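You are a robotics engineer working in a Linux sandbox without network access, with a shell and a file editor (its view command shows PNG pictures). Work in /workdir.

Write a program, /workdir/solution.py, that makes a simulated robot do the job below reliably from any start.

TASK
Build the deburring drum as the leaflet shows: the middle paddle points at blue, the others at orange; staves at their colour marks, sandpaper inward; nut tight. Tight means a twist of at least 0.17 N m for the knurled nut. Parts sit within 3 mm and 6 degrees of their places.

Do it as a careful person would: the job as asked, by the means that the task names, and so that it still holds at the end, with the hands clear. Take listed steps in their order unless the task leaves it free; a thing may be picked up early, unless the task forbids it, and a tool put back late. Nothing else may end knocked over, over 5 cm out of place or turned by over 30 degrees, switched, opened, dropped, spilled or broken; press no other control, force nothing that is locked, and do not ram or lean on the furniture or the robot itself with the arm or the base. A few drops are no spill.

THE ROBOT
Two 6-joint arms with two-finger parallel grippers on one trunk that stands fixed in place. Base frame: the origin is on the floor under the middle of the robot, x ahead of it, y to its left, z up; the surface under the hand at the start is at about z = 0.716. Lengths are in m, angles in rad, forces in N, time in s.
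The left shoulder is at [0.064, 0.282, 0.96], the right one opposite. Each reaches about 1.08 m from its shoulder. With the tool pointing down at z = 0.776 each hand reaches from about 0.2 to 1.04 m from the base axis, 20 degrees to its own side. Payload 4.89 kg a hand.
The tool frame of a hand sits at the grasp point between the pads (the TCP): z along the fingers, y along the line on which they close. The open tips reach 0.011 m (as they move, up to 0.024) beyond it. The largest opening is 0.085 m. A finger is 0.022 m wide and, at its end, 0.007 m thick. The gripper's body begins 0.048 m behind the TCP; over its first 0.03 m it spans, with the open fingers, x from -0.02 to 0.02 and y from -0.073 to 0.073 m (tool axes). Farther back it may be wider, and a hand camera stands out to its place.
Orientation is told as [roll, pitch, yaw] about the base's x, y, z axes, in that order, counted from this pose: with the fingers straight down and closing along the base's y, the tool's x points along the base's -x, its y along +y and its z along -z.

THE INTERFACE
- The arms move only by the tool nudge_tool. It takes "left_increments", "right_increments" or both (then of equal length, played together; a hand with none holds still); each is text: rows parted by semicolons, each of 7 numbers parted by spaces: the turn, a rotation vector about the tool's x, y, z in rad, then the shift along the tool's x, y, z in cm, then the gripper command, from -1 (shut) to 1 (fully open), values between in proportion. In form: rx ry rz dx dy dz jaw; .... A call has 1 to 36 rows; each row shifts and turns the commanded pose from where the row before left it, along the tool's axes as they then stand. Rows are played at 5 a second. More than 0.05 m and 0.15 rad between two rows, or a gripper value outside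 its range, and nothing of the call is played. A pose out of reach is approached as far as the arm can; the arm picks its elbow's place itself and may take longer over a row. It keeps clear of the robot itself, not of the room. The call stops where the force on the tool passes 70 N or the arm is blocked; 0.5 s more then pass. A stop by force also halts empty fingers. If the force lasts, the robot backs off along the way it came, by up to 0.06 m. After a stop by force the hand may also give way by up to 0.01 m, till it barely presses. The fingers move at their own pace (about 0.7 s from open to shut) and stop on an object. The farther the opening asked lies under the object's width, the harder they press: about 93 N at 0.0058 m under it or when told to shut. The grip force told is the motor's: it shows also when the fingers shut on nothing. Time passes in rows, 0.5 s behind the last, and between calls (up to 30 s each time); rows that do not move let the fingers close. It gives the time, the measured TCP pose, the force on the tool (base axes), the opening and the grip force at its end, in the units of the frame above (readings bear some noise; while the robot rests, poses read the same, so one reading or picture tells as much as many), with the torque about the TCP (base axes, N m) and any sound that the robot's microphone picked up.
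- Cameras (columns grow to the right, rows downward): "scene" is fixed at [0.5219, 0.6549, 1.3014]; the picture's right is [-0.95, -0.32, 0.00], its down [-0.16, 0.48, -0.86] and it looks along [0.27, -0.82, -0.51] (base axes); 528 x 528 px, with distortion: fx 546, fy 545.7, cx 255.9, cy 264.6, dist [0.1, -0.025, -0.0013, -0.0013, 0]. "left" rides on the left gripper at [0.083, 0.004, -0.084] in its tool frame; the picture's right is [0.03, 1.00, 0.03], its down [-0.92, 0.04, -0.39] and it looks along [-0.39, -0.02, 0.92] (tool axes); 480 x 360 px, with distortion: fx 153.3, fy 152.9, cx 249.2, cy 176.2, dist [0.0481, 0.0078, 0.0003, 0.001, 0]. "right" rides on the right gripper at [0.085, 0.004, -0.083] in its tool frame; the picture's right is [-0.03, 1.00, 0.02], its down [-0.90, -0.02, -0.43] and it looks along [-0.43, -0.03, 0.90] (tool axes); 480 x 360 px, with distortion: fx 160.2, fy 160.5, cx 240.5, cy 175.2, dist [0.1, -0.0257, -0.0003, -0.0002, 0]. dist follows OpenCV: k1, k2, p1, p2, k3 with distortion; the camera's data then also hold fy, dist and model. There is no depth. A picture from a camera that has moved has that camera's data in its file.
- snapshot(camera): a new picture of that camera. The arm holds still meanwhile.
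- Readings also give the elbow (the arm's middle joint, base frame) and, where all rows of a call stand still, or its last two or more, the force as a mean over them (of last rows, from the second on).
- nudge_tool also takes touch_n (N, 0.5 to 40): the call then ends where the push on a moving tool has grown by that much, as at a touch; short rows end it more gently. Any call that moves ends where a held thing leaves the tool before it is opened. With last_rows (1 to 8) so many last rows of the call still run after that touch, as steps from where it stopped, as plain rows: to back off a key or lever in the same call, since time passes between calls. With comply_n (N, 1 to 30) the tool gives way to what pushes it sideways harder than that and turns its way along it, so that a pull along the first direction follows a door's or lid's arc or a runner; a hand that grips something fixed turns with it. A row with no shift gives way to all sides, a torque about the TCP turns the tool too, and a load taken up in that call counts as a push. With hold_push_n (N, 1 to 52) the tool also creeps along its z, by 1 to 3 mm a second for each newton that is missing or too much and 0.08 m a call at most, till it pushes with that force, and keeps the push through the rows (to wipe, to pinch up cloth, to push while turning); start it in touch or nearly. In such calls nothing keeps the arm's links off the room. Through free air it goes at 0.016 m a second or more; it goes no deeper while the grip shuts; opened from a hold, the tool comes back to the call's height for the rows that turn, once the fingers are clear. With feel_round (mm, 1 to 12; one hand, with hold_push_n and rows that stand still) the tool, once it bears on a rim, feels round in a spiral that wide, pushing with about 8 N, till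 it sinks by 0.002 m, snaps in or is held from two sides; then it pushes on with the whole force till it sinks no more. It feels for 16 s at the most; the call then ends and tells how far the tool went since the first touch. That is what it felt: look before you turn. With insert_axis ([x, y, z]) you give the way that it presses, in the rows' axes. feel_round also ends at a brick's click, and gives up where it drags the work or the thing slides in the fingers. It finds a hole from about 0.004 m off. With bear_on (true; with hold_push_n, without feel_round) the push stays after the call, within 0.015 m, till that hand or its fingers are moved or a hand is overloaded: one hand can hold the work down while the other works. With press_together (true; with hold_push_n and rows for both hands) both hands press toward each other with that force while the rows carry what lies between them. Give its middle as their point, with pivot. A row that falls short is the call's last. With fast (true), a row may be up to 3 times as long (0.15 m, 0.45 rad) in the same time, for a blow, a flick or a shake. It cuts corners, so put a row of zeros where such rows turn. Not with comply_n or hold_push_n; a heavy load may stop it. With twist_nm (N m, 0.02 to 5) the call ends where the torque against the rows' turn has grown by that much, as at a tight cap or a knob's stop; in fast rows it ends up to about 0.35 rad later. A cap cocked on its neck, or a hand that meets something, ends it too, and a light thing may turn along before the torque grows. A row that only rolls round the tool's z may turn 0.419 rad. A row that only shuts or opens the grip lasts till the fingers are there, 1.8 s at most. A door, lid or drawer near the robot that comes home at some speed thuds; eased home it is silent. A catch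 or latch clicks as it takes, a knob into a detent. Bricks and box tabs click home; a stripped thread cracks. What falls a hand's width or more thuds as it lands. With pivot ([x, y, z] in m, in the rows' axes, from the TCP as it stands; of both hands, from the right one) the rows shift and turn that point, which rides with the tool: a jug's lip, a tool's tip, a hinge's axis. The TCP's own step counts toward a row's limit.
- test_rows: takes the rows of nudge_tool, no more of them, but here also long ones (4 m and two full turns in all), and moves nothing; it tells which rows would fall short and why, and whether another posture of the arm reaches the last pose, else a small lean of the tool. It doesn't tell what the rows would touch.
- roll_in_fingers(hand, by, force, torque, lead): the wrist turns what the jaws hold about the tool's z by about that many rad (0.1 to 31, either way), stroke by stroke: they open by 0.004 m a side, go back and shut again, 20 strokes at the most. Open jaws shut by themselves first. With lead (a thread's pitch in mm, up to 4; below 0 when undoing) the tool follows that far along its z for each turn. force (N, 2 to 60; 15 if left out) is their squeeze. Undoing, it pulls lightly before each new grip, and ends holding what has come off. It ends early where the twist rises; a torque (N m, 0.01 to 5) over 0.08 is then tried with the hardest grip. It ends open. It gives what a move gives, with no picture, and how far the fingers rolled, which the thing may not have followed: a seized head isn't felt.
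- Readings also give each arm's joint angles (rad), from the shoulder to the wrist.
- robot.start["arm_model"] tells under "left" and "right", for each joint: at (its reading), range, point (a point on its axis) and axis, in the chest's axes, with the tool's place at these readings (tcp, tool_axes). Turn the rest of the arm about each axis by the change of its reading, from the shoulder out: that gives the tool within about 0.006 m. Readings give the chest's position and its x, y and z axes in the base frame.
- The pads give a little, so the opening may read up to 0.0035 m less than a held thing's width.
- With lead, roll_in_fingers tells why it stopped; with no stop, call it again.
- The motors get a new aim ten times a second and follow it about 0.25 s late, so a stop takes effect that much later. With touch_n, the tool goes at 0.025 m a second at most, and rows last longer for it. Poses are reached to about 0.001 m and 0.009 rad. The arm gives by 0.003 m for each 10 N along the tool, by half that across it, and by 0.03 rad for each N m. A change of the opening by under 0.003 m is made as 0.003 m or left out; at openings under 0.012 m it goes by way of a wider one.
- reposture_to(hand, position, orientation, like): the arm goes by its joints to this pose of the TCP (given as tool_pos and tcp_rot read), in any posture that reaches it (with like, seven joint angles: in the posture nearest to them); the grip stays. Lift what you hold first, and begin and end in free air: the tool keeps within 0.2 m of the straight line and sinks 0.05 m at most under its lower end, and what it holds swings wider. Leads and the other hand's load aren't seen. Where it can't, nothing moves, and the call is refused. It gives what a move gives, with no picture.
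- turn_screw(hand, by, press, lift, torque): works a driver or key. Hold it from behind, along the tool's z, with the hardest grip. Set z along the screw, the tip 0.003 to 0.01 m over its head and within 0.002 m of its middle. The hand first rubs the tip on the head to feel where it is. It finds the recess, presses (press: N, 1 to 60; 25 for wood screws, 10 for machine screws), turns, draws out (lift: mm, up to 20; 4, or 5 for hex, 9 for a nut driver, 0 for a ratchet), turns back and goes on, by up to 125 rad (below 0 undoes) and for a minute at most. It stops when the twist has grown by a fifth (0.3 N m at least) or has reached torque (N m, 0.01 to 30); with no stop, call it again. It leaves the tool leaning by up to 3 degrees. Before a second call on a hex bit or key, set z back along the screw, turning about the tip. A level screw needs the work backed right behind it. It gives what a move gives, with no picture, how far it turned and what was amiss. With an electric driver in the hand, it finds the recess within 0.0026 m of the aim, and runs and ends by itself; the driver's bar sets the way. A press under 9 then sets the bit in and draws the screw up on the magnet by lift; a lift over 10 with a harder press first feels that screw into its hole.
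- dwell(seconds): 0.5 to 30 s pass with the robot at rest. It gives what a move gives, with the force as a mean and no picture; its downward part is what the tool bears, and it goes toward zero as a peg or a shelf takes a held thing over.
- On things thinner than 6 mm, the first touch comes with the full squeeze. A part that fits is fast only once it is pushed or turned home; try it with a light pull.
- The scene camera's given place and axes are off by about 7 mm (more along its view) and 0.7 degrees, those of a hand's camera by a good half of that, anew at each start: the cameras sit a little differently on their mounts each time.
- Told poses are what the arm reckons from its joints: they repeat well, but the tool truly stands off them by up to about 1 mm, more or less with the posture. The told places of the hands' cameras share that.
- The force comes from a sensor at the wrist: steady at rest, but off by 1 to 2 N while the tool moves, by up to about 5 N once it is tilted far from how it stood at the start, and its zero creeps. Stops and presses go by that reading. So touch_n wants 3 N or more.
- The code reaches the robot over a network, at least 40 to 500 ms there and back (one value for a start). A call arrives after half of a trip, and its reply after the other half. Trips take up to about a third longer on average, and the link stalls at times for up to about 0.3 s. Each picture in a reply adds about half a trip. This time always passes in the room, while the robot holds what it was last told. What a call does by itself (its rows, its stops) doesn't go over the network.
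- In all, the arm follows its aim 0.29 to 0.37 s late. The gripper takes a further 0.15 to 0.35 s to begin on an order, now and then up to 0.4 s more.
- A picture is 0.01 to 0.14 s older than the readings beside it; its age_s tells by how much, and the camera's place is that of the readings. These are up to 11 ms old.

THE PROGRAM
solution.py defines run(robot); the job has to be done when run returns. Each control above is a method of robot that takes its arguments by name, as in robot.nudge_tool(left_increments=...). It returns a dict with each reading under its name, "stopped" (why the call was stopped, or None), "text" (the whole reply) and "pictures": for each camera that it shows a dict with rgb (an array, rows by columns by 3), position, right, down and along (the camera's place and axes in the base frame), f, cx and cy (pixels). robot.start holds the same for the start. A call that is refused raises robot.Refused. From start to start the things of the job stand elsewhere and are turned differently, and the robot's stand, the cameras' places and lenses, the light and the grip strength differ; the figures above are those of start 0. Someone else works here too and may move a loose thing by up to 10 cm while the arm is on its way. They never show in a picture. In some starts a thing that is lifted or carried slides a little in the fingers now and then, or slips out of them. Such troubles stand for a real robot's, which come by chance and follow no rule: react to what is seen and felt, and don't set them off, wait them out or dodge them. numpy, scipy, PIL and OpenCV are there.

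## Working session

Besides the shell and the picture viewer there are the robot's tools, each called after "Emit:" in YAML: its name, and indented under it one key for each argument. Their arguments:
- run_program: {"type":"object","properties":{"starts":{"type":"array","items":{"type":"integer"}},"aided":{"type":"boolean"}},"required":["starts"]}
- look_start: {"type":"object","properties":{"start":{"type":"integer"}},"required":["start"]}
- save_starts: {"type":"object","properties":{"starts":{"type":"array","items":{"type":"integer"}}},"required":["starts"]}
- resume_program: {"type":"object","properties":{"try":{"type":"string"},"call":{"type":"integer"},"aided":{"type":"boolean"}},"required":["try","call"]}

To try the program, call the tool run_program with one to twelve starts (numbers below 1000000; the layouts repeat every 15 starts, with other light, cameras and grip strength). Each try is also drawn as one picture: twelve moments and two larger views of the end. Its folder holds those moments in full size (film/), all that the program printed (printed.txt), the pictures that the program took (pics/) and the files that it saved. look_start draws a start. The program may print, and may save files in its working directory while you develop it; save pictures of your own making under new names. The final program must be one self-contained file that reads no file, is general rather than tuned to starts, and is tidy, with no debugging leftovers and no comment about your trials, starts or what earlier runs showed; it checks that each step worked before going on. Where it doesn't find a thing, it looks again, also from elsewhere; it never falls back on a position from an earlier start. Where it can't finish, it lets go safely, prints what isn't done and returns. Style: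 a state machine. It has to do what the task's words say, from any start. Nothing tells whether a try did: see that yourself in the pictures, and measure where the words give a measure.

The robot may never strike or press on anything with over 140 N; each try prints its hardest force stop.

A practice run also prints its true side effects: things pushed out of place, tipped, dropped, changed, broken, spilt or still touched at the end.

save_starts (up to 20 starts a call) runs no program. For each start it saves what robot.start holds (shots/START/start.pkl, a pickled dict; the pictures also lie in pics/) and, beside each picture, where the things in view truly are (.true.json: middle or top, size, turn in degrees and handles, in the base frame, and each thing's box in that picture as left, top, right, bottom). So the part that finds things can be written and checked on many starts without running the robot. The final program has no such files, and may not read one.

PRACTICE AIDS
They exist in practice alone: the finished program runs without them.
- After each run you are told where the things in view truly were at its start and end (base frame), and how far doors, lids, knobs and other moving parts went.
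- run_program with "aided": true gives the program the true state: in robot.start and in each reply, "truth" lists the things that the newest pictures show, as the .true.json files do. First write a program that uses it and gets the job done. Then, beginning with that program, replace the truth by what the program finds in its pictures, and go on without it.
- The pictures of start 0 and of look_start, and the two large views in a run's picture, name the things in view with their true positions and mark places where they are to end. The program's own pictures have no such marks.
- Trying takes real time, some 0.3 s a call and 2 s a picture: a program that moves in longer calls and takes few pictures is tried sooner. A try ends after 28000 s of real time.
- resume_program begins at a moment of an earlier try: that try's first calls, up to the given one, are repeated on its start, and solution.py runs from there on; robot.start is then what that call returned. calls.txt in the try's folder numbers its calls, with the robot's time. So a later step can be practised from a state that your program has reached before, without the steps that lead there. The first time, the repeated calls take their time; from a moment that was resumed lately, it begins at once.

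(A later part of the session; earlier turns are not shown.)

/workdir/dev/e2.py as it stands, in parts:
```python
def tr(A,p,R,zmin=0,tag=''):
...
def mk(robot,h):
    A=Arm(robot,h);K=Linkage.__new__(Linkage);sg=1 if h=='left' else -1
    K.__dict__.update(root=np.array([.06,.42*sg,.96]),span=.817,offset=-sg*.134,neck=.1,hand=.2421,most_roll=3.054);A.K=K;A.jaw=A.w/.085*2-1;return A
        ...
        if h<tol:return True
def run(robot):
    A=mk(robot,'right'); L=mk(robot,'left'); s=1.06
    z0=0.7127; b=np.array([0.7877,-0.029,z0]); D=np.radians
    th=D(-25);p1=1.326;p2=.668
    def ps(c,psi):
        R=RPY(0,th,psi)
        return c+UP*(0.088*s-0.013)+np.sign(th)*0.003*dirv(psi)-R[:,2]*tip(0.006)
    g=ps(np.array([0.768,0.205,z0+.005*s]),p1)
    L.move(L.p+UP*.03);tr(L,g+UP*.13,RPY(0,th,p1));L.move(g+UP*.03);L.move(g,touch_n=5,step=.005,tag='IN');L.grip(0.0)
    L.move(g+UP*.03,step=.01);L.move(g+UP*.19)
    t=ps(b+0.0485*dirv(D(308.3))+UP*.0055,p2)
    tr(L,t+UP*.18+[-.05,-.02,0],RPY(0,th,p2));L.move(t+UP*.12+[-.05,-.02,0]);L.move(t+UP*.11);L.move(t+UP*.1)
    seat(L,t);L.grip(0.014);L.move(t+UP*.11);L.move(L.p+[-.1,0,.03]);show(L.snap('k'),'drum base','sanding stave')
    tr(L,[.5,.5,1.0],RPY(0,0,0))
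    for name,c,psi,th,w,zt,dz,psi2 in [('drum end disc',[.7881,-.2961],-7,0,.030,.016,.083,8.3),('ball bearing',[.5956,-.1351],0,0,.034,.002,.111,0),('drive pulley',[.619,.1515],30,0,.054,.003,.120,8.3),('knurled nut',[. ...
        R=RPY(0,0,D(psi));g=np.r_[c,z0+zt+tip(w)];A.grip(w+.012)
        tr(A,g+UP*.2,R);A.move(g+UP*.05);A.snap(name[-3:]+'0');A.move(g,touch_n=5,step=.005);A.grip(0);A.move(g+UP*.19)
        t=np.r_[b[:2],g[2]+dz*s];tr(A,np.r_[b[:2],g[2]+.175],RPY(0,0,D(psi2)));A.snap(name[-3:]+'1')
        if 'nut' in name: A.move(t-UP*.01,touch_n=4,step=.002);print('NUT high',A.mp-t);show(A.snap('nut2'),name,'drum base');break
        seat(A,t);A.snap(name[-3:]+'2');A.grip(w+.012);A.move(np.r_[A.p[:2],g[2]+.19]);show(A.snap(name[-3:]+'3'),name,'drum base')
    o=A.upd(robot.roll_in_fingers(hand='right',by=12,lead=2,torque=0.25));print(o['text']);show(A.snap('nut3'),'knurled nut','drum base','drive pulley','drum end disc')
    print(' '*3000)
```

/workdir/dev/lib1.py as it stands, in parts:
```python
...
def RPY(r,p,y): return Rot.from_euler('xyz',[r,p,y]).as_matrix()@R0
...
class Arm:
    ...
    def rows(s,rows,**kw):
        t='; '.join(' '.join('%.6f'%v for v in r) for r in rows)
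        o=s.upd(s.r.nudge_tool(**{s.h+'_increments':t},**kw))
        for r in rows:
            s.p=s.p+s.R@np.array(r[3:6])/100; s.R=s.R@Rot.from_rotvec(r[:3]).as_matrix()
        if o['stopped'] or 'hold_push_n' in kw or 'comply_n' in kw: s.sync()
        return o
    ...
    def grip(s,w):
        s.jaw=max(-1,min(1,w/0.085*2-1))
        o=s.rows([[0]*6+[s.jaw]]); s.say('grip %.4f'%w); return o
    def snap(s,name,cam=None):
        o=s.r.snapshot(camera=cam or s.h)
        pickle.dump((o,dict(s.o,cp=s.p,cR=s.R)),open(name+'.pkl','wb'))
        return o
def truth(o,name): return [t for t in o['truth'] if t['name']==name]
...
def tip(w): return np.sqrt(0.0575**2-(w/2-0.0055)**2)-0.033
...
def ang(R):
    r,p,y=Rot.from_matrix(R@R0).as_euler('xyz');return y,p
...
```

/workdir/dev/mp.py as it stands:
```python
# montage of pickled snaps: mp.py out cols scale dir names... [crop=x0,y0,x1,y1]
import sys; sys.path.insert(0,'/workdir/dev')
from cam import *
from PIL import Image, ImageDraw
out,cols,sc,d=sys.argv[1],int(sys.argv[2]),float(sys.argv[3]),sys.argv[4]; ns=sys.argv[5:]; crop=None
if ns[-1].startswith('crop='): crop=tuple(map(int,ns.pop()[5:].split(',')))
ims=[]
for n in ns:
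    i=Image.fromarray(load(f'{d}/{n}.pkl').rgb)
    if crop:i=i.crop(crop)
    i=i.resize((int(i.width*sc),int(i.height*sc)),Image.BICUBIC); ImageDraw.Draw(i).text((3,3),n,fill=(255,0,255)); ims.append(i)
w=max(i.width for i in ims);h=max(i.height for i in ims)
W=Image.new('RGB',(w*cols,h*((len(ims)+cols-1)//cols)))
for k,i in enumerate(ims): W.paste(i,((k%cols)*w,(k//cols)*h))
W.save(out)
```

```bash
cd /workdir && grep -E "TRY|TRUE (drum|ball|drive|knu)|NUT|grip 0.0000|thud|roll" runs/011_start7/printed.txt | cut -c1-220; python dev/mp.py v/a.png 4 1.0 runs/011_start7 isc0 isc1 isc2 isc3 ing0 ing1 ing2 ing3 ley0 ley1 ley2 ley3 nut0 nut1 nut2 nut3
```

```text
grip 0.0000 t 373.3 p [765.3 192.4 820.9] err [0.531 0.334 0.465] [ 1. -0. -3.] w 0.0063 53.4 F [ 0.1  1.4 -1.1] [-0.14 -0.02 -0.01] {}
TRY (0, 0) high 0.3 [-0.893 -0.581] [-0.5  0.4  0. ] [-0.06 -0.09 -0.03]
   TRUE drum base [0.787, -0.029, 0.794] 158.0 0 [0.713, 0.876]
grip 0.0000 t 414.4 p [ 788.  -296.5  752.5] err [-0.1  -0.4   0.09] [0. 0. 2.] w 0.0314 54.5 F [ 0.3 -0.2  2.8] [-0.04  0.19 -0.01] {}
TRY (0, 0) high 53.1 [-0.3  0.1] [ 0.8 -0.2  1.8] [0.03 0.15 0.02]
TRY (1, 0) high 53.2 [ 0.8 -0.1] [1.5 0.5 2.2] [-0.01  0.01  0.02]
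TRY (-1, 0) high 53.0 [-0.1 -0.1] [1.6 0.3 1.6] [-0.06  0.16  0.02]
TRY (0, 1) high 52.9 [-0.2  0.6] [ 0.5 -0.4  1.6] [0.   0.08 0.01]
TRY (0, -1) high 53.1 [0.  0.2] [ 0.7 -0.6  2.2] [0.13 0.07 0.01]
TRY (1, 1) high 53.1 [ 0.3 -0.1] [-0.1 -0.4  1.6] [0.05 0.03 0.  ]
TRY (1, -1) high 53.2 [1.3 0. ] [0.  0.2 2.4] [0.02 0.06 0.02]
TRY (-1, 1) high 53.0 [-0.8  0.2] [ 0.2 -0.7  1.9] [ 0.08 -0.01  0.01]
TRY (-1, -1) high 53.3 [-0.9 -0.3] [-0.3 -0.5  1.6] [0.1  0.01 0.01]
TRY (2, 0) high 53.0 [ 1.7 -0.7] [0.  0.  0.4] [ 0.01 -0.04  0.  ]
TRY (-2, 0) high 52.9 [-2.1  0.4] [ 0.2 -0.3  2. ] [-0.01 -0.01 -0.01]
TRY (0, 2) high 53.2 [0.  1.7] [ 0.2 -0.8  1.4] [ 0.11  0.02 -0.01]
TRY (0, -2) high 53.2 [ 0.1 -2.3] [ 0.3 -0.6  0.7] [0.12 0.03 0.  ]
   TRUE drum base [0.788, -0.031, 0.794] 158.0 0 [0.713, 0.876]
   TRUE drum end disc [0.788, -0.031, 0.868] 8.0 0 [0.853, 0.884]
grip 0.0000 t 480.2 p [ 596.4 -135.3  737.8] err [ 0.8   -0.2   -0.238] [-3. -4.  5.] w 0.034 55.2 F [ 0.6 -0.4  1.6] [0.03 0.08 0.01] {}
TRY (0, 0) high 52.7 [0.1 0.7] [ 0.4 -0.5  1.2] [ 0.04  0.11 -0.01]
TRY (1, 0) high 52.6 [ 0.9 -0.7] [ 0.  -0.4  0.5] [ 0.03  0.   -0.01]
TRY (-1, 0) high 52.7 [-0.9 -0.2] [0.5 0.2 1.7] [-0.04  0.09  0.  ]
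TRY (0, 1) high 52.6 [0.1 2. ] [ 0.3 -1.3  1.8] [0.15 0.02 0.  ]
TRY (0, -1) high 52.5 [ 0.3 -1.6] [ 0.3 -0.6  2. ] [ 0.08  0.06 -0.01]
TRY (1, 1) high 52.4 [0.9 0.7] [ 1.2 -0.4  1.9] [0.04 0.14 0.01]
TRY (1, -1) high 52.6 [ 0.9 -0.4] [ 0.2 -0.5  1.8] [0.06 0.09 0.  ]
TRY (-1, 1) high 52.6 [-1.   0.8] [ 0.2 -0.5  1.7] [0.08 0.04 0.01]
TRY (-1, -1) high 52.4 [-1.3 -1. ] [-0.7 -0.4  1.9] [ 0.04 -0.06  0.  ]
TRY (2, 0) high 52.5 [2.2 0. ] [ 0.3 -0.1  1.6] [ 0.01  0.08 -0.01]
TRY (-2, 0) high 52.6 [-2.2 -0.2] [-0.1 -0.1  1.8] [0.   0.03 0.  ]
TRY (0, 2) high 52.6 [0.2 2.5] [-0.2 -0.5  1.6] [0.05 0.01 0.01]
TRY (0, -2) high 52.4 [ 0.1 -1.6] [0.7 0.1 1.7] [-0.05  0.1  -0.01]
   TRUE drum base [0.788, -0.031, 0.794] 158.0 0 [0.713, 0.876]
   TRUE ball bearing [0.787, -0.031, 0.888] 106.0 0 [0.883, 0.893]
grip 0.0000 t 543.7 p [619.5 151.6 737.1] err [0.5   0.1   1.071] [ 4.  2. -4.] w 0.0548 53.5 F [ 0.  -0.5  1. ] [0.05 0.04 0.02] {}
TRY (0, 0) high 46.5 [ 0.  -0.4] [ 0.4 -0.1  0.8] [ 0.    0.06 -0.01]
TRY (1, 0) high 45.9 [1.1 0. ] [-0.6  0.2  0.7] [ 0.   -0.02  0.01]
TRY (-1, 0) high 45.7 [-1.   0.2] [ 0.8 -0.7  0.5] [0.09 0.14 0.01]
TRY (0, 1) high 45.0 [0.1 0.2] [ 0.1 -0.9 -0.5] [ 0.14 -0.01  0.  ]
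TRY (0, -1) high 44.7 [-0.3 -0.4] [ 0.8 -0.6  0.1] [ 0.09  0.09 -0.01]
TRY (1, 1) high 44.7 [1.1 0.4] [ 0.2 -0.9  0.8] [0.1  0.05 0.  ]
TRY (1, -1) high 44.5 [ 1.1 -0.9] [ 0.2 -1.   0.8] [0.13 0.05 0.  ]
TRY (-1, 1) high 44.8 [-1.3  1.2] [ 0.  -1.2  1. ] [ 0.17 -0.04 -0.01]
TRY (-1, -1) high 44.7 [-0.9 -1.1] [-0.1 -0.1  0.9] [-0.02 -0.05  0.  ]
TRY (2, 0) high 44.7 [ 2.  -0.3] [-0.1 -0.9  1.7] [ 0.13  0.01 -0.01]
TRY (-2, 0) high 44.5 [-2.3 -0.3] [ 0.5 -0.6  0.8] [0.08 0.11 0.  ]
TRY (0, 2) high 44.5 [0.4 2.7] [ 0.3 -0.3  0.8] [0.01 0.07 0.01]
TRY (0, -2) high 44.7 [-0.2 -2.7] [ 0.4 -0.3  1.5] [ 0.01  0.09 -0.01]
   TRUE drum base [0.788, -0.031, 0.794] 158.0 0 [0.713, 0.876]
   TRUE drive pulley [0.787, -0.032, 0.892] -112.0 0 [0.883, 0.9]
grip 0.0000 t 605.8 p [ 672.1 -149.   740.3] err [-0.9    1.    -0.024] [-2.  7. -2.] w 0.0311 55.2 F [ 0.4 -0.7  0.7] [0.11 0.05 0.  ] {}
tr  t 609.4 p [787.3 -28.2 915.9] err [-0.4    0.8    0.576] [-2.  5. -2.] w 0.0311 55.0 F [-0.2 -0.3  0.4] [ 0.02 -0.04  0.  ] {'heard': 'thud'}
NUT high [-0.001  0.001  0.009]
   TRUE drum base [0.788, -0.031, 0.794] 158.0 0 [0.713, 0.876]
   TRUE knurled nut [0.788, -0.028, 0.892] -12.0 0 [0.884, 0.9]
fingers rolled: 5.411
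   TRUE drum base [0.788, -0.031, 0.794] 158.0 0 [0.713, 0.876]
   TRUE drum end disc [0.788, -0.031, 0.818] -19.0 0 [0.803, 0.832]
   TRUE drive pulley [0.93, 0.072, 0.721] -5.0 180 [0.713, 0.73]
   TRUE knurled nut [0.81, 0.02, 0.825] -82.0 180 [0.818, 0.833]
```

View /workdir/v/a.png

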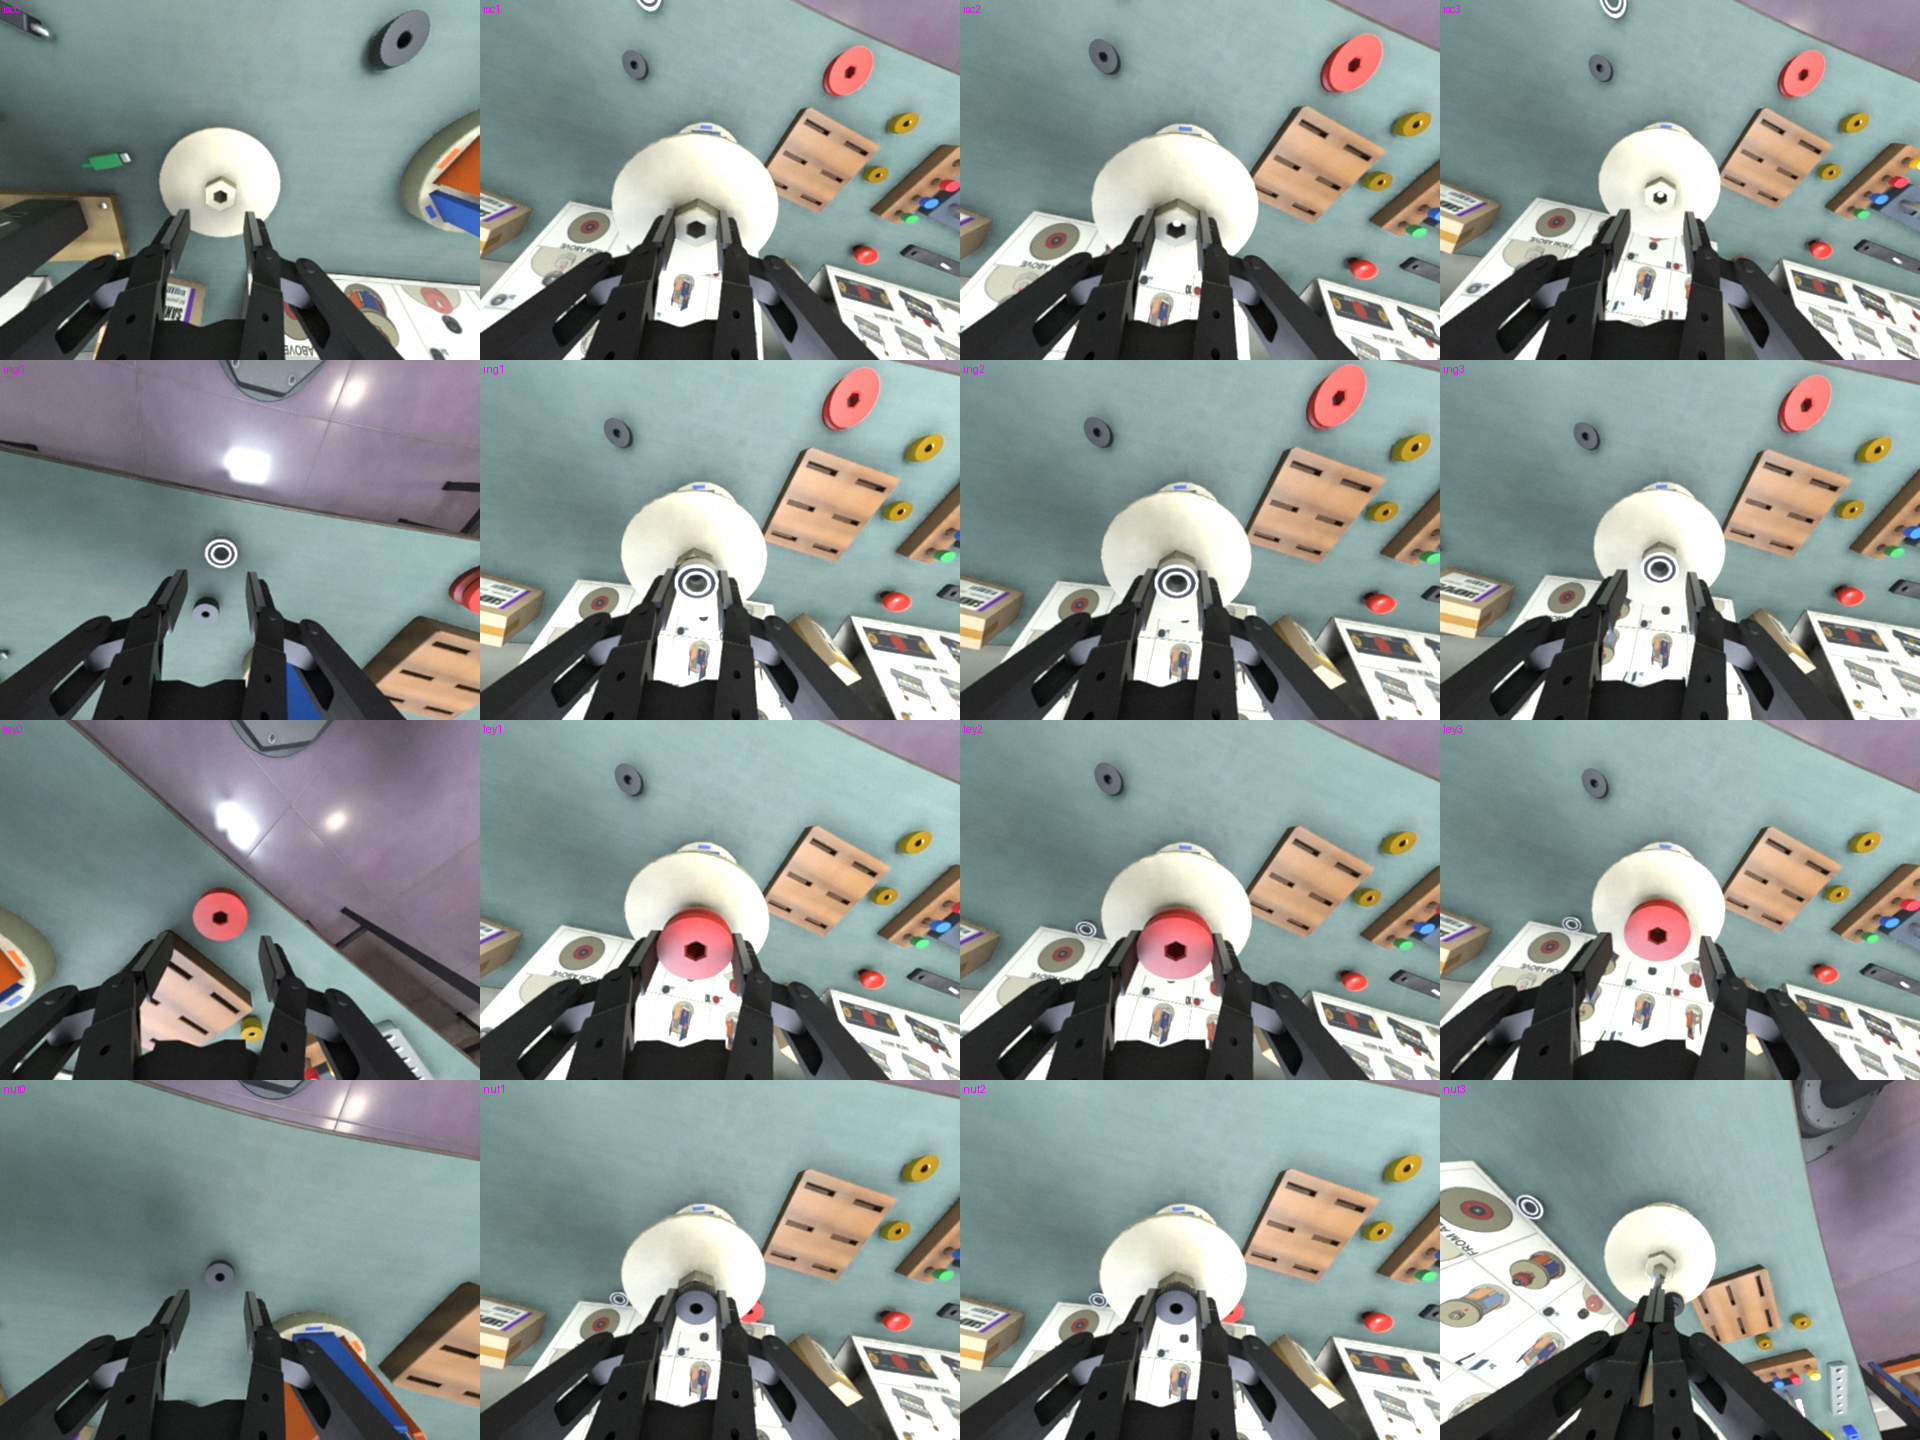

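```bash
cd /workdir && grep -n snapshot runs/011_start7/calls.txt | sed -n '/^2[4-7][0-9]/p'; sed -n '252,258p' runs/011_start7/calls.txt | cut -c1-100; python - <<'E'
s=open('dev/e2.py').read()
a=s.index("    th=D(-25)");b=s.index("    for name,c,psi")
s=s[:a]+s[b:]
s=s.replace(",8.3)",",-21.7)")
open('dev/e2.py','w').write(s)
E
cat src/a_geom.py dev/lib1.py dev/e2.py > solution.py
```

```text
255:255 395.4 s snapshot
260:260 409.2 s snapshot
265:265 419.0 s snapshot
252 392.1 s nudge_tool
253 393.5 s nudge_tool
254 395.1 s nudge_tool
255 395.4 s snapshot
256 400.8 s nudge_tool
257 402.5 s nudge_tool
258 406.5 s nudge_tool
```

Emit:
resume_program:
  try: "011_start7"
  call: 256
  aided: true

```text
start 7: the program ran to its end; ended at 550 s after 55 calls; force stops 0; side effects: the hand isn't clear of drum nut; picture: runs/012_start7/film.png
truly, at the start (base frame, m): drum base middle [0.788, -0.113, 0.794], turned 113.0 degrees; sanding stave middle [0.749, 0.127, 0.765], turned -105.0 degrees; sanding stave middle [0.768, 0.205, 0.765], turned -104.0 degrees; sanding stave middle [0.695, 0.14, 0.765], turned -104.0 degrees; sanding stave middle [0.715, 0.219, 0.765], turned 76.0 degrees; sanding stave middle [0.822, 0.192, 0.765], turned 76.0 degrees; sanding stave middle [0.802, 0.113, 0.765], turned 76.0 degrees; drum paddle middle [0.59, -0.315, 0.724], turned 113.0 degrees; drum paddle middle [0.641, -0.031, 0.724], turned -49.0 degrees; drum paddle middle [0.608, -0.194, 0.724], turned 54.0 degrees; drum end disc middle [0.788, -0.296, 0.727], turned -7.0 degrees; ball bearing middle [0.595, -0.135, 0.717], turned 106.0 degrees; drive pulley middle [0.619, 0.152, 0.721], turned -90.0 degrees; knurled nut middle [0.673, -0.15, 0.721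], turned -12.0 degrees; thumb nut middle [0.666, 0.275, 0.721], turned -131.0 degrees; thumb nut middle [0.752, 0.287, 0.721], turned -94.0 degrees
truly, at the end (base frame, m): drum base middle [0.789, -0.029, 0.794], turned 157.0 degrees; sanding stave middle [0.769, -0.074, 0.765], turned 157.0 degrees; sanding stave middle [0.759, 0.01, 0.765], turned 38.0 degrees; sanding stave middle [0.74, -0.035, 0.765], turned 97.0 degrees; sanding stave middle [0.837, -0.023, 0.765], turned -83.0 degrees; sanding stave middle [0.808, 0.016, 0.765], turned -23.0 degrees; drum paddle middle [0.785, -0.037, 0.789], turned 156.0 degrees; drum paddle middle [0.797, -0.028, 0.745], turned -85.0 degrees; drum paddle middle [0.78, -0.031, 0.767], turned 102.0 degrees; drum end disc middle [0.789, -0.029, 0.818], turned -23.0 degrees; ball bearing middle [0.789, -0.03, 0.837], turned 105.0 degrees; drive pulley middle [0.789, -0.029, 0.85], turned -143.0 degrees; knurled nut middle [0.789, -0.029, 0.873], turned 21.0 degrees; stave rack middle [0.758, 0.166, 0.723], turned -104.0 degrees; leaflet middle [1.033, -0.077, 0.826], turned -97.0 degrees; punch holder middle [0.678, 0.531, 0.718], turned -108.0 degrees
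```

```bash
cd /workdir && grep -E "TRY|TRUE (drum|ball|drive|knu)|NUT|thud|roll|stopped:" runs/012_start7/printed.txt | cut -c1-220; grep -A30 "^time" runs/012_start7/printed.txt | grep -v -E "^left|chest" | cut -c1-400 | head -14; tail -5 runs/012_start7/calls.txt
```

```text
TRY (0, 0) high 2.4 [0.2 0.1] [ 0.1 -0.5  1.3] [0.04 0.07 0.01]
   TRUE drum base [0.788, -0.029, 0.794] 158.0 0 [0.713, 0.876]
   TRUE drum end disc [0.788, -0.029, 0.818] -22.0 0 [0.803, 0.832]
TRY (0, 0) high 2.9 [-0.2 -0.5] [-0.1 -0.1  1.9] [0.   0.02 0.  ]
   TRUE drum base [0.788, -0.029, 0.794] 158.0 0 [0.713, 0.876]
   TRUE ball bearing [0.788, -0.029, 0.837] 106.0 0 [0.832, 0.842]
TRY (0, 0) high 2.3 [-0.5  0.4] [ 0.4 -0.5  1.5] [0.06 0.05 0.01]
   TRUE drum base [0.787, -0.029, 0.794] 158.0 0 [0.713, 0.876]
   TRUE drive pulley [0.787, -0.029, 0.85] -141.0 0 [0.842, 0.859]
NUT high [ 0.001 -0.001 -0.   ]
   TRUE drum base [0.788, -0.029, 0.794] 158.0 0 [0.713, 0.876]
   TRUE knurled nut [0.788, -0.029, 0.883] -12.0 0 [0.875, 0.891]
fingers rolled: 12.008
   TRUE drum base [0.789, -0.029, 0.794] 157.0 0 [0.713, 0.876]
   TRUE drum end disc [0.789, -0.029, 0.818] -23.0 0 [0.803, 0.832]
   TRUE drive pulley [0.789, -0.029, 0.85] -143.0 0 [0.842, 0.859]
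   TRUE knurled nut [0.789, -0.029, 0.873] 21.0 0 [0.865, 0.881]
time: 549.0
right_tool_pos: [0.7879, -0.0295, 0.8999]
right_tcp_rot: [0.003, -0.003, 0.558]
right_force: [0.2, -0.4, 1.1]
right_mean force: [0.27, -0.39, 1.36]
right_moment: [0.04, 0.02, 0.0]
right_grip_width: 0.0466
right_gripper_force: 0.0
right_joint angles: [0.328, 0.895, 0.0, 0.892, 1.791, 1.567, -0.229]
right_elbow: [0.3709, -0.306, 1.226]
fingers rolled: 12.008
strokes: 6
   TRUE drum base [0.789, -0.029, 0.794] 157.0 0 [0.713, 0.876]
   TRUE drum end disc [0.789, -0.029, 0.818] -23.0 0 [0.803, 0.832]
307 492.2 s snapshot
308 494.9 s nudge_tool
309 495.2 s snapshot
310 549.0 s roll_in_fingers
311 549.2 s snapshot
```

```bash
cd /workdir && python - <<'E'
s=open('dev/e2.py').read()
a=s.index("def run(robot)")
open('dev/lib2.py','w').write(s[:a])
open('dev/e3.py','w').write('''
def st(A,tag):
    o=A.snap(tag);g=lambda n:(truth(o,n) or [dict(yaw=None,foot_top_z=None,centre=None)])[0]
    print('ST',tag,'nut',g('knurled nut')['yaw'],g('knurled nut')['foot_top_z'],'base',g('drum base')['yaw'],g('drum base')['centre'],'pul',g('drive pulley')['yaw'],'disc',g('drum end disc')['yaw'],'tool',A.mp,np.degrees(ang(A.mR)[0]).round(1),A.w,A.F,A.M,A.o['time'],(A.o['stopped'] or '')[:150],A.o.get('heard'))
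    return g('knurled nut')
def run(robot):
    A=mk(robot,'right');n=st(A,'a')
    for k in range(7):
        A.grip(.042)
        tr(A,np.r_[n['centre'][:2],n['foot_top_z'][0]+.006+tip(.031)],RPY(0,0,2.9))
        A.grip(0);st(A,'g%d'%k)
        for j in range(2):
            o=A.rows([[0,0,.14,0,0,.14/6.283*.2,-1]]*19,twist_nm=0.12);n=st(A,'t%d%d'%(k,j))
            if o['stopped']:break
        if o['stopped']:break
    for j in range(8):
        o=A.rows([[0,0,.03,0,0,0,-1]]*3+[[0]*6+[-1]]*2);st(A,'u%d'%j)
    print(' '*3000)
''')
E
cat src/a_geom.py dev/lib1.py dev/lib2.py dev/e3.py > solution.py
```

```text
(no output)
```

Emit:
resume_program:
  try: "012_start7"
  call: 310
  aided: true

```text
start 7: the program ran to its end; ended at 743 s after 79 calls; force stops 0; side effects: drum nut is still touched; picture: runs/013_start7/film.png
truly, at the start (base frame, m): drum base middle [0.788, -0.113, 0.794], turned 113.0 degrees; sanding stave middle [0.749, 0.127, 0.765], turned -105.0 degrees; sanding stave middle [0.768, 0.205, 0.765], turned -104.0 degrees; sanding stave middle [0.695, 0.14, 0.765], turned -104.0 degrees; sanding stave middle [0.715, 0.219, 0.765], turned 76.0 degrees; sanding stave middle [0.822, 0.192, 0.765], turned 76.0 degrees; sanding stave middle [0.802, 0.113, 0.765], turned 76.0 degrees; drum paddle middle [0.59, -0.315, 0.724], turned 113.0 degrees; drum paddle middle [0.641, -0.031, 0.724], turned -49.0 degrees; drum paddle middle [0.608, -0.194, 0.724], turned 54.0 degrees; drum end disc middle [0.788, -0.296, 0.727], turned -7.0 degrees; ball bearing middle [0.595, -0.135, 0.717], turned 106.0 degrees; drive pulley middle [0.619, 0.152, 0.721], turned -90.0 degrees; knurled nut middle [0.673, -0.15, 0.721],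 turned -12.0 degrees; thumb nut middle [0.666, 0.275, 0.721], turned -131.0 degrees; thumb nut middle [0.752, 0.287, 0.721], turned -94.0 degrees
truly, at the end (base frame, m): drum base middle [0.793, -0.04, 0.795], turned -100.0 degrees; sanding stave middle [0.841, -0.049, 0.765], turned -100.0 degrees; sanding stave middle [0.825, -0.003, 0.765], turned -40.0 degrees; sanding stave middle [0.762, -0.077, 0.765], turned 140.0 degrees; sanding stave middle [0.81, -0.086, 0.765], turned -160.0 degrees; sanding stave middle [0.777, 0.006, 0.766], turned 20.0 degrees; sanding stave middle [0.745, -0.031, 0.765], turned 80.0 degrees; drum paddle middle [0.801, -0.042, 0.79], turned -101.0 degrees; drum paddle middle [0.79, -0.032, 0.746], turned 17.0 degrees; drum paddle middle [0.796, -0.047, 0.768], turned -155.0 degrees; drum end disc middle [0.793, -0.04, 0.818], turned 80.0 degrees; drive pulley middle [0.793, -0.041, 0.851], turned -40.0 degrees; knurled nut middle [0.793, -0.041, 0.868], turned 30.0 degrees; leaflet middle [1.033, -0.077, 0.826], turned -97.0 degrees; stave rack middle [0.758, 0.166, 0.723], turned -104.0 degrees; punch holder middle [0.678, 0.531, 0.718], turned -108.0 degrees
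```

```bash
cd /workdir && grep -E "^ST" runs/013_start7/printed.txt | cut -c1-360
```

```text
ST a nut 21.0 [0.865, 0.881] base 157.0 [0.789, -0.029, 0.794] pul -143.0 disc -23.0 tool [ 0.788 -0.029  0.9  ] 32.0 0.0466 [ 0.2 -0.4  1.1] [0.04 0.02 0.  ] 549.0  None
ST g0 nut 21.0 [0.865, 0.881] base 157.0 [0.789, -0.029, 0.794] pul -143.0 disc -23.0 tool [ 0.789 -0.029  0.894] 166.0 0.0311 [ 0.7 -0.5  1.4] [ 0.05  0.09 -0.03] 557.7  None
ST t00 nut -132.0 [0.865, 0.88] base 156.0 [0.79, -0.028, 0.794] pul -144.0 disc -24.0 tool [ 0.79  -0.029  0.894] 13.5 0.0311 [-0.2  0.   1.2] [0.06 0.01 0.01] 563.6  None
ST t01 nut 76.0 [0.864, 0.88] base 155.0 [0.789, -0.03, 0.794] pul -145.0 disc -25.0 tool [ 0.789 -0.029  0.893] -138.7 0.0311 [ 1.1 -1.1 -1.1] [ 0.13  0.12 -0.03] 569.8  None
ST g1 nut 76.0 [0.864, 0.88] base 155.0 [0.789, -0.028, 0.794] pul -145.0 disc -25.0 tool [ 0.79  -0.028  0.894] 165.9 0.0314 [ 0.6 -1.1  1.8] [ 0.05  0.05 -0.02] 584.0  None
ST t10 nut -76.0 [0.863, 0.879] base 154.0 [0.791, -0.028, 0.794] pul -146.0 disc -26.0 tool [ 0.79  -0.028  0.893] 13.8 0.0314 [ 0.3 -0.5  1.2] [0.16 0.1  0.01] 589.4  None
ST t11 nut 131.0 [0.863, 0.879] base 153.0 [0.79, -0.029, 0.794] pul -147.0 disc -27.0 tool [ 0.79  -0.029  0.893] -138.8 0.0314 [ 1.3  0.2 -2.7] [-0.01  0.18 -0.02] 595.2  None
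ST g2 nut 131.0 [0.863, 0.879] base 153.0 [0.79, -0.029, 0.794] pul -147.0 disc -27.0 tool [ 0.79  -0.029  0.894] 166.1 0.0311 [ 0.2 -0.3  1.2] [-0.03 -0.01  0.  ] 609.5  None
ST t20 nut -20.0 [0.862, 0.878] base 152.0 [0.79, -0.029, 0.794] pul -148.0 disc -28.0 tool [ 0.79  -0.029  0.893] 14.1 0.0311 [ 1.2 -0.8 -2.9] [0.23 0.27 0.  ] 615.4  None
ST t21 nut -173.0 [0.862, 0.878] base 142.0 [0.789, -0.029, 0.794] pul -158.0 disc -38.0 tool [ 0.789 -0.029  0.893] -138.7 0.0311 [ 0.6  0.5 -3.4] [-0.09 -0.01  0.02] 620.4  None
ST g3 nut -173.0 [0.862, 0.878] base 142.0 [0.79, -0.029, 0.794] pul -158.0 disc -38.0 tool [ 0.79  -0.029  0.894] 166.2 0.0314 [ 0.1 -0.3  1.1] [0.   0.01 0.  ] 635.2  None
ST t30 nut 35.0 [0.861, 0.877] base 142.0 [0.79, -0.029, 0.794] pul -158.0 disc -38.0 tool [ 0.789 -0.029  0.894] 14.2 0.0314 [-0.1  0.   0.8] [ 0.02 -0.01  0.  ] 640.2  None
ST t31 nut -118.0 [0.861, 0.877] base 140.0 [0.789, -0.029, 0.794] pul -160.0 disc -41.0 tool [ 0.79  -0.029  0.893] -138.2 0.0314 [ 0.4 -0.2 -2. ] [ 0.13  0.17 -0.02] 646.1  None
ST g4 nut -118.0 [0.861, 0.877] base 140.0 [0.79, -0.029, 0.794] pul -160.0 disc -41.0 tool [ 0.79  -0.028  0.894] 166.5 0.0311 [ 0.4 -0.5  1.1] [0.   0.02 0.01] 660.3  None
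ST t40 nut 90.0 [0.86, 0.876] base 140.0 [0.79, -0.029, 0.794] pul -160.0 disc -41.0 tool [ 0.789 -0.028  0.893] 14.0 0.0311 [-0.3 -0.7  0.9] [ 0.11 -0.04  0.02] 665.3  None
ST t41 nut -62.0 [0.86, 0.875] base 139.0 [0.79, -0.029, 0.794] pul -161.0 disc -41.0 tool [ 0.79  -0.029  0.893] -138.3 0.0311 [-0.1 -0.8 -1.1] [ 0.12  0.01 -0.01] 671.1  None
ST g5 nut -62.0 [0.86, 0.875] base 139.0 [0.79, -0.029, 0.794] pul -161.0 disc -41.0 tool [ 0.789 -0.029  0.894] 166.7 0.0314 [ 0.2 -0.2  1.2] [-0.02  0.02  0.  ] 685.5  None
ST t50 nut 145.0 [0.859, 0.875] base 14.0 [0.79, -0.029, 0.794] pul 74.0 disc -166.0 tool [ 0.789 -0.029  0.893] 14.6 0.0314 [ 0.4 -0.4  0.7] [0.06 0.05 0.11] 693.0  None
ST t51 nut -7.0 [0.859, 0.875] base -137.0 [0.79, -0.028, 0.794] pul -77.0 disc 42.0 tool [ 0.79  -0.028  0.894] -137.8 0.0314 [-0.1 -0.9  0.7] [ 0.12 -0.01  0.06] 698.0  None
ST g6 nut -7.0 [0.859, 0.875] base -137.0 [0.79, -0.029, 0.794] pul -77.0 disc 42.0 tool [ 0.79  -0.029  0.894] 166.8 0.0314 [0.  0.  1.4] [ 0.01 -0.01 -0.02] 711.5  None
ST t60 nut -158.0 [0.859, 0.875] base 71.0 [0.79, -0.028, 0.794] pul 131.0 disc -109.0 tool [ 0.79  -0.029  0.894] 14.8 0.0314 [-0.2 -0.4  0.7] [ 0.03 -0.03  0.1 ] 719.7  None
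ST t61 nut 50.0 [0.859, 0.875] base -80.0 [0.79, -0.029, 0.794] pul -20.0 disc 100.0 tool [ 0.79  -0.029  0.894] -137.8 0.0314 [ 0.2 -1.1  0.9] [0.13 0.01 0.07] 724.7  None
ST u0 nut 45.0 [0.859, 0.875] base -85.0 [0.79, -0.029, 0.794] pul -25.0 disc 95.0 tool [ 0.79  -0.029  0.894] -142.9 0.0314 [ 0.8 -0.6  1.2] [0.06 0.11 0.09] 726.9  None
ST u1 nut 40.0 [0.859, 0.875] base -90.0 [0.79, -0.029, 0.794] pul -30.0 disc 90.0 tool [ 0.79  -0.029  0.894] -147.8 0.0314 [ 0.7 -0.1  0.5] [-0.01  0.09  0.09] 729.1  None
ST u2 nut 35.0 [0.859, 0.875] base -95.0 [0.79, -0.029, 0.794] pul -35.0 disc 85.0 tool [ 0.79  -0.029  0.894] -153.0 0.0314 [-0.4 -0.4  1.1] [ 0.06 -0.06  0.09] 731.3  None
ST u3 nut 31.0 [0.859, 0.875] base -98.0 [0.789, -0.03, 0.794] pul -38.0 disc 81.0 tool [ 0.789 -0.029  0.894] -156.4 0.0314 [-0.5 -0.1  1.1] [ 0.06 -0.08  0.08] 733.5  None
ST u4 nut 31.0 [0.859, 0.875] base -99.0 [0.791, -0.032, 0.794] pul -39.0 disc 81.0 tool [ 0.791 -0.032  0.894] -156.8 0.0314 [-0.9  0.9  0.3] [-0.23 -0.17 -0.01] 735.7  None
ST u5 nut 31.0 [0.859, 0.875] base -99.0 [0.792, -0.035, 0.794] pul -39.0 disc 80.0 tool [ 0.792 -0.035  0.894] -157.2 0.0314 [-0.3  1.1  0.4] [-0.28 -0.17  0.02] 737.9  None
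ST u6 nut 30.0 [0.86, 0.876] base -100.0 [0.792, -0.038, 0.794] pul -40.0 disc 80.0 tool [ 0.793 -0.039  0.894] -157.7 0.0314 [-0.4  1.1  1.9] [-0.39 -0.24  0.05] 740.2  None
ST u7 nut 30.0 [0.86, 0.876] base -100.0 [0.793, -0.04, 0.795] pul -40.0 disc 80.0 tool [ 0.793 -0.041  0.894] -158.1 0.0314 [0.9 1.3 2.8] [-0.38 -0.23  0.03] 742.3  None
```

```bash
cd /workdir && grep -E " (685|684)\.[0-9] s" runs/013_start7/calls.txt
python - <<'E'
s=open('dev/e3.py').read()
a=s.index("def run(robot)")
open('dev/e4.py','w').write(s[:a]+'''def run(robot):
    A=mk(robot,'right');A.jaw=-1;n=st(A,'a')
    o=A.rows([[0]*6+[-1]]*6,hold_push_n=25,bear_on=True);st(A,'p')
    for j in range(14):
        o=A.rows([[0]*6+[-1]]*5+[[0,0,.04,0,0,0,-1]]*5+[[0]*6+[-1]]*3,hold_push_n=25 if j<9 else 40,bear_on=True);st(A,'u%d'%j)
    print(o['text'])
    print(' '*3000)
''')
E
cat src/a_geom.py dev/lib1.py dev/lib2.py dev/e4.py > solution.py
```

```text
359 685.5 s nudge_tool
360 685.8 s snapshot
```

Emit:
resume_program:
  try: "013_start7"
  call: 359
  aided: true

```text
start 7: the program ran to its end; ended at 742 s after 31 calls; force stops 0; side effects: drum nut is still touched; picture: runs/014_start7/film.png
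truly, at the start (base frame, m): drum base middle [0.788, -0.113, 0.794], turned 113.0 degrees; sanding stave middle [0.749, 0.127, 0.765], turned -105.0 degrees; sanding stave middle [0.768, 0.205, 0.765], turned -104.0 degrees; sanding stave middle [0.695, 0.14, 0.765], turned -104.0 degrees; sanding stave middle [0.715, 0.219, 0.765], turned 76.0 degrees; sanding stave middle [0.822, 0.192, 0.765], turned 76.0 degrees; sanding stave middle [0.802, 0.113, 0.765], turned 76.0 degrees; drum paddle middle [0.59, -0.315, 0.724], turned 113.0 degrees; drum paddle middle [0.641, -0.031, 0.724], turned -49.0 degrees; drum paddle middle [0.608, -0.194, 0.724], turned 54.0 degrees; drum end disc middle [0.788, -0.296, 0.727], turned -7.0 degrees; ball bearing middle [0.595, -0.135, 0.717], turned 106.0 degrees; drive pulley middle [0.619, 0.152, 0.721], turned -90.0 degrees; knurled nut middle [0.673, -0.15, 0.721], turned -12.0 degrees; thumb nut middle [0.666, 0.275, 0.721], turned -131.0 degrees; thumb nut middle [0.752, 0.287, 0.721], turned -94.0 degrees
truly, at the end (base frame, m): drum base middle [0.793, -0.027, 0.794], turned 22.0 degrees; sanding stave middle [0.744, -0.02, 0.764], turned 82.0 degrees; sanding stave middle [0.841, -0.034, 0.764], turned -97.0 degrees; sanding stave middle [0.822, 0.011, 0.765], turned -38.0 degrees; sanding stave middle [0.811, -0.072, 0.764], turned -158.0 degrees; drum paddle middle [0.797, -0.02, 0.767], turned -33.0 degrees; drum end disc middle [0.792, -0.027, 0.817], turned -158.0 degrees; drive pulley middle [0.793, -0.027, 0.85], turned 82.0 degrees; knurled nut middle [0.793, -0.027, 0.867], turned 140.0 degrees; stave rack middle [0.758, 0.166, 0.723], turned -104.0 degrees; leaflet middle [1.033, -0.077, 0.826], turned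 -97.0 degrees; punch holder middle [0.678, 0.531, 0.718], turned -108.0 degrees; press punch middle [0.708, 0.381, 0.739], turned -103.0 degrees; thumb nut middle [0.752, 0.287, 0.721], turned -94.0 degrees; thumb nut middle [0.666, 0.275, 0.721], turned -131.0 degrees; press punch middle [0.743, 0.373, 0.739], turned -103.0 degrees
```

```bash
cd /workdir && grep -E "^ST" runs/014_start7/printed.txt | cut -c1-360;  grep -A30 "^time" runs/014_start7/printed.txt | grep -v -E "^left|chest" | cut -c1-300 | head -14
```

```text
ST a nut -62.0 [0.86, 0.875] base 139.0 [0.79, -0.029, 0.794] pul -161.0 disc -41.0 tool [ 0.789 -0.029  0.894] 166.7 0.0314 [ 0.2 -0.2  1.2] [-0.02  0.02  0.  ] 685.5  None
ST p nut -62.0 [0.859, 0.875] base 139.0 [0.79, -0.029, 0.794] pul -161.0 disc -41.0 tool [ 0.789 -0.029  0.893] 166.7 0.0314 [-4.5 -2.3 26.2] [-0.12  0.23  0.02] 688.0  None
ST u0 nut -74.0 [0.859, 0.875] base 139.0 [0.79, -0.029, 0.794] pul -161.0 disc -41.0 tool [ 0.79  -0.029  0.893] 155.4 0.0314 [-2.4 -3.1 25.6] [-0.1   0.11  0.02] 691.8  None
ST u1 nut -85.0 [0.859, 0.875] base 139.0 [0.79, -0.029, 0.794] pul -161.0 disc -41.0 tool [ 0.79  -0.029  0.893] 144.0 0.0314 [-1.5 -3.2 23.9] [-0.05  0.15  0.1 ] 695.6  None
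ST u2 nut -97.0 [0.859, 0.875] base 139.0 [0.79, -0.029, 0.794] pul -161.0 disc -41.0 tool [ 0.79  -0.029  0.893] 132.6 0.0314 [-1.6 -2.4 24.5] [-0.15  0.14  0.16] 699.4  None
ST u3 nut -107.0 [0.859, 0.875] base 135.0 [0.791, -0.028, 0.794] pul -165.0 disc -45.0 tool [ 0.791 -0.028  0.893] 121.8 0.0314 [-0.3 -0.6 25.4] [-0.14  0.11  0.36] 703.2  None
ST u4 nut -119.0 [0.859, 0.875] base 123.0 [0.791, -0.028, 0.794] pul -177.0 disc -57.0 tool [ 0.791 -0.029  0.893] 110.2 0.0314 [-2.2 -1.5 25.2] [-0.03  0.01  0.27] 707.0  None
ST u5 nut -130.0 [0.859, 0.875] base 112.0 [0.791, -0.028, 0.794] pul 172.0 disc -68.0 tool [ 0.791 -0.028  0.893] 98.9 0.0314 [-0.3 -0.6 25. ] [-0.05  0.15  0.38] 710.8  None
ST u6 nut -142.0 [0.859, 0.875] base 100.0 [0.791, -0.028, 0.794] pul 160.0 disc -80.0 tool [ 0.791 -0.028  0.893] 87.1 0.0314 [ 0.5 -1.  24.7] [0.07 0.02 0.32] 714.5  None
ST u7 nut -153.0 [0.859, 0.875] base 89.0 [0.792, -0.028, 0.794] pul 149.0 disc -91.0 tool [ 0.791 -0.028  0.893] 75.9 0.0314 [ 0.6 -0.3 25.2] [0.07 0.18 0.33] 718.3  None
ST u8 nut -164.0 [0.859, 0.875] base 78.0 [0.792, -0.028, 0.794] pul 138.0 disc -102.0 tool [ 0.791 -0.028  0.893] 64.6 0.0314 [ 0.1 -0.5 24.9] [0.13 0.   0.33] 722.2  None
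ST u9 nut -175.0 [0.859, 0.875] base 67.0 [0.792, -0.028, 0.794] pul 127.0 disc -113.0 tool [ 0.792 -0.028  0.893] 53.3 0.0314 [ 1.4 -1.  40.2] [-0.04  0.    0.49] 726.0  None
ST u10 nut 174.0 [0.859, 0.875] base 56.0 [0.792, -0.027, 0.794] pul 116.0 disc -124.0 tool [ 0.792 -0.028  0.893] 41.9 0.0314 [-0.6 -0.3 40.2] [-0.06  0.01  0.54] 729.8  None
ST u11 nut 162.0 [0.859, 0.875] base 45.0 [0.793, -0.028, 0.794] pul 105.0 disc -136.0 tool [ 0.792 -0.028  0.893] 30.3 0.0314 [ 0.5 -1.5 40.1] [ 0.08 -0.1   0.55] 733.6  None
ST u12 nut 151.0 [0.859, 0.875] base 33.0 [0.793, -0.028, 0.794] pul 93.0 disc -147.0 tool [ 0.792 -0.028  0.893] 18.7 0.0314 [-0.3 -0.9 39. ] [ 0.08 -0.02  0.52] 737.4  None
ST u13 nut 140.0 [0.859, 0.875] base 22.0 [0.793, -0.027, 0.794] pul 82.0 disc -158.0 tool [ 0.792 -0.028  0.893] 7.5 0.0314 [ 0.4  0.  38.6] [0.01 0.04 0.53] 741.2  None
time: 741.2
right_tool_pos: [0.7917, -0.0275, 0.8927]
right_tcp_rot: [0.0, -0.024, 0.131]
right_force: [0.4, 0.0, 38.6]
right_mean force: [0.34, -0.54, 39.58]
right_still pressing with: 40
right_moment: [0.01, 0.04, 0.53]
right_grip_width: 0.0314
right_gripper_force: 54.8
right_joint angles: [0.332, 0.904, 0.0, 0.902, 1.829, 1.574, 0.199]
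right_elbow: [0.373, -0.305, 1.223]
right joints allow a turn about the tool's z of: [2.793, -3.142]
                                                                                                                                                                                                                                                                                                            
```

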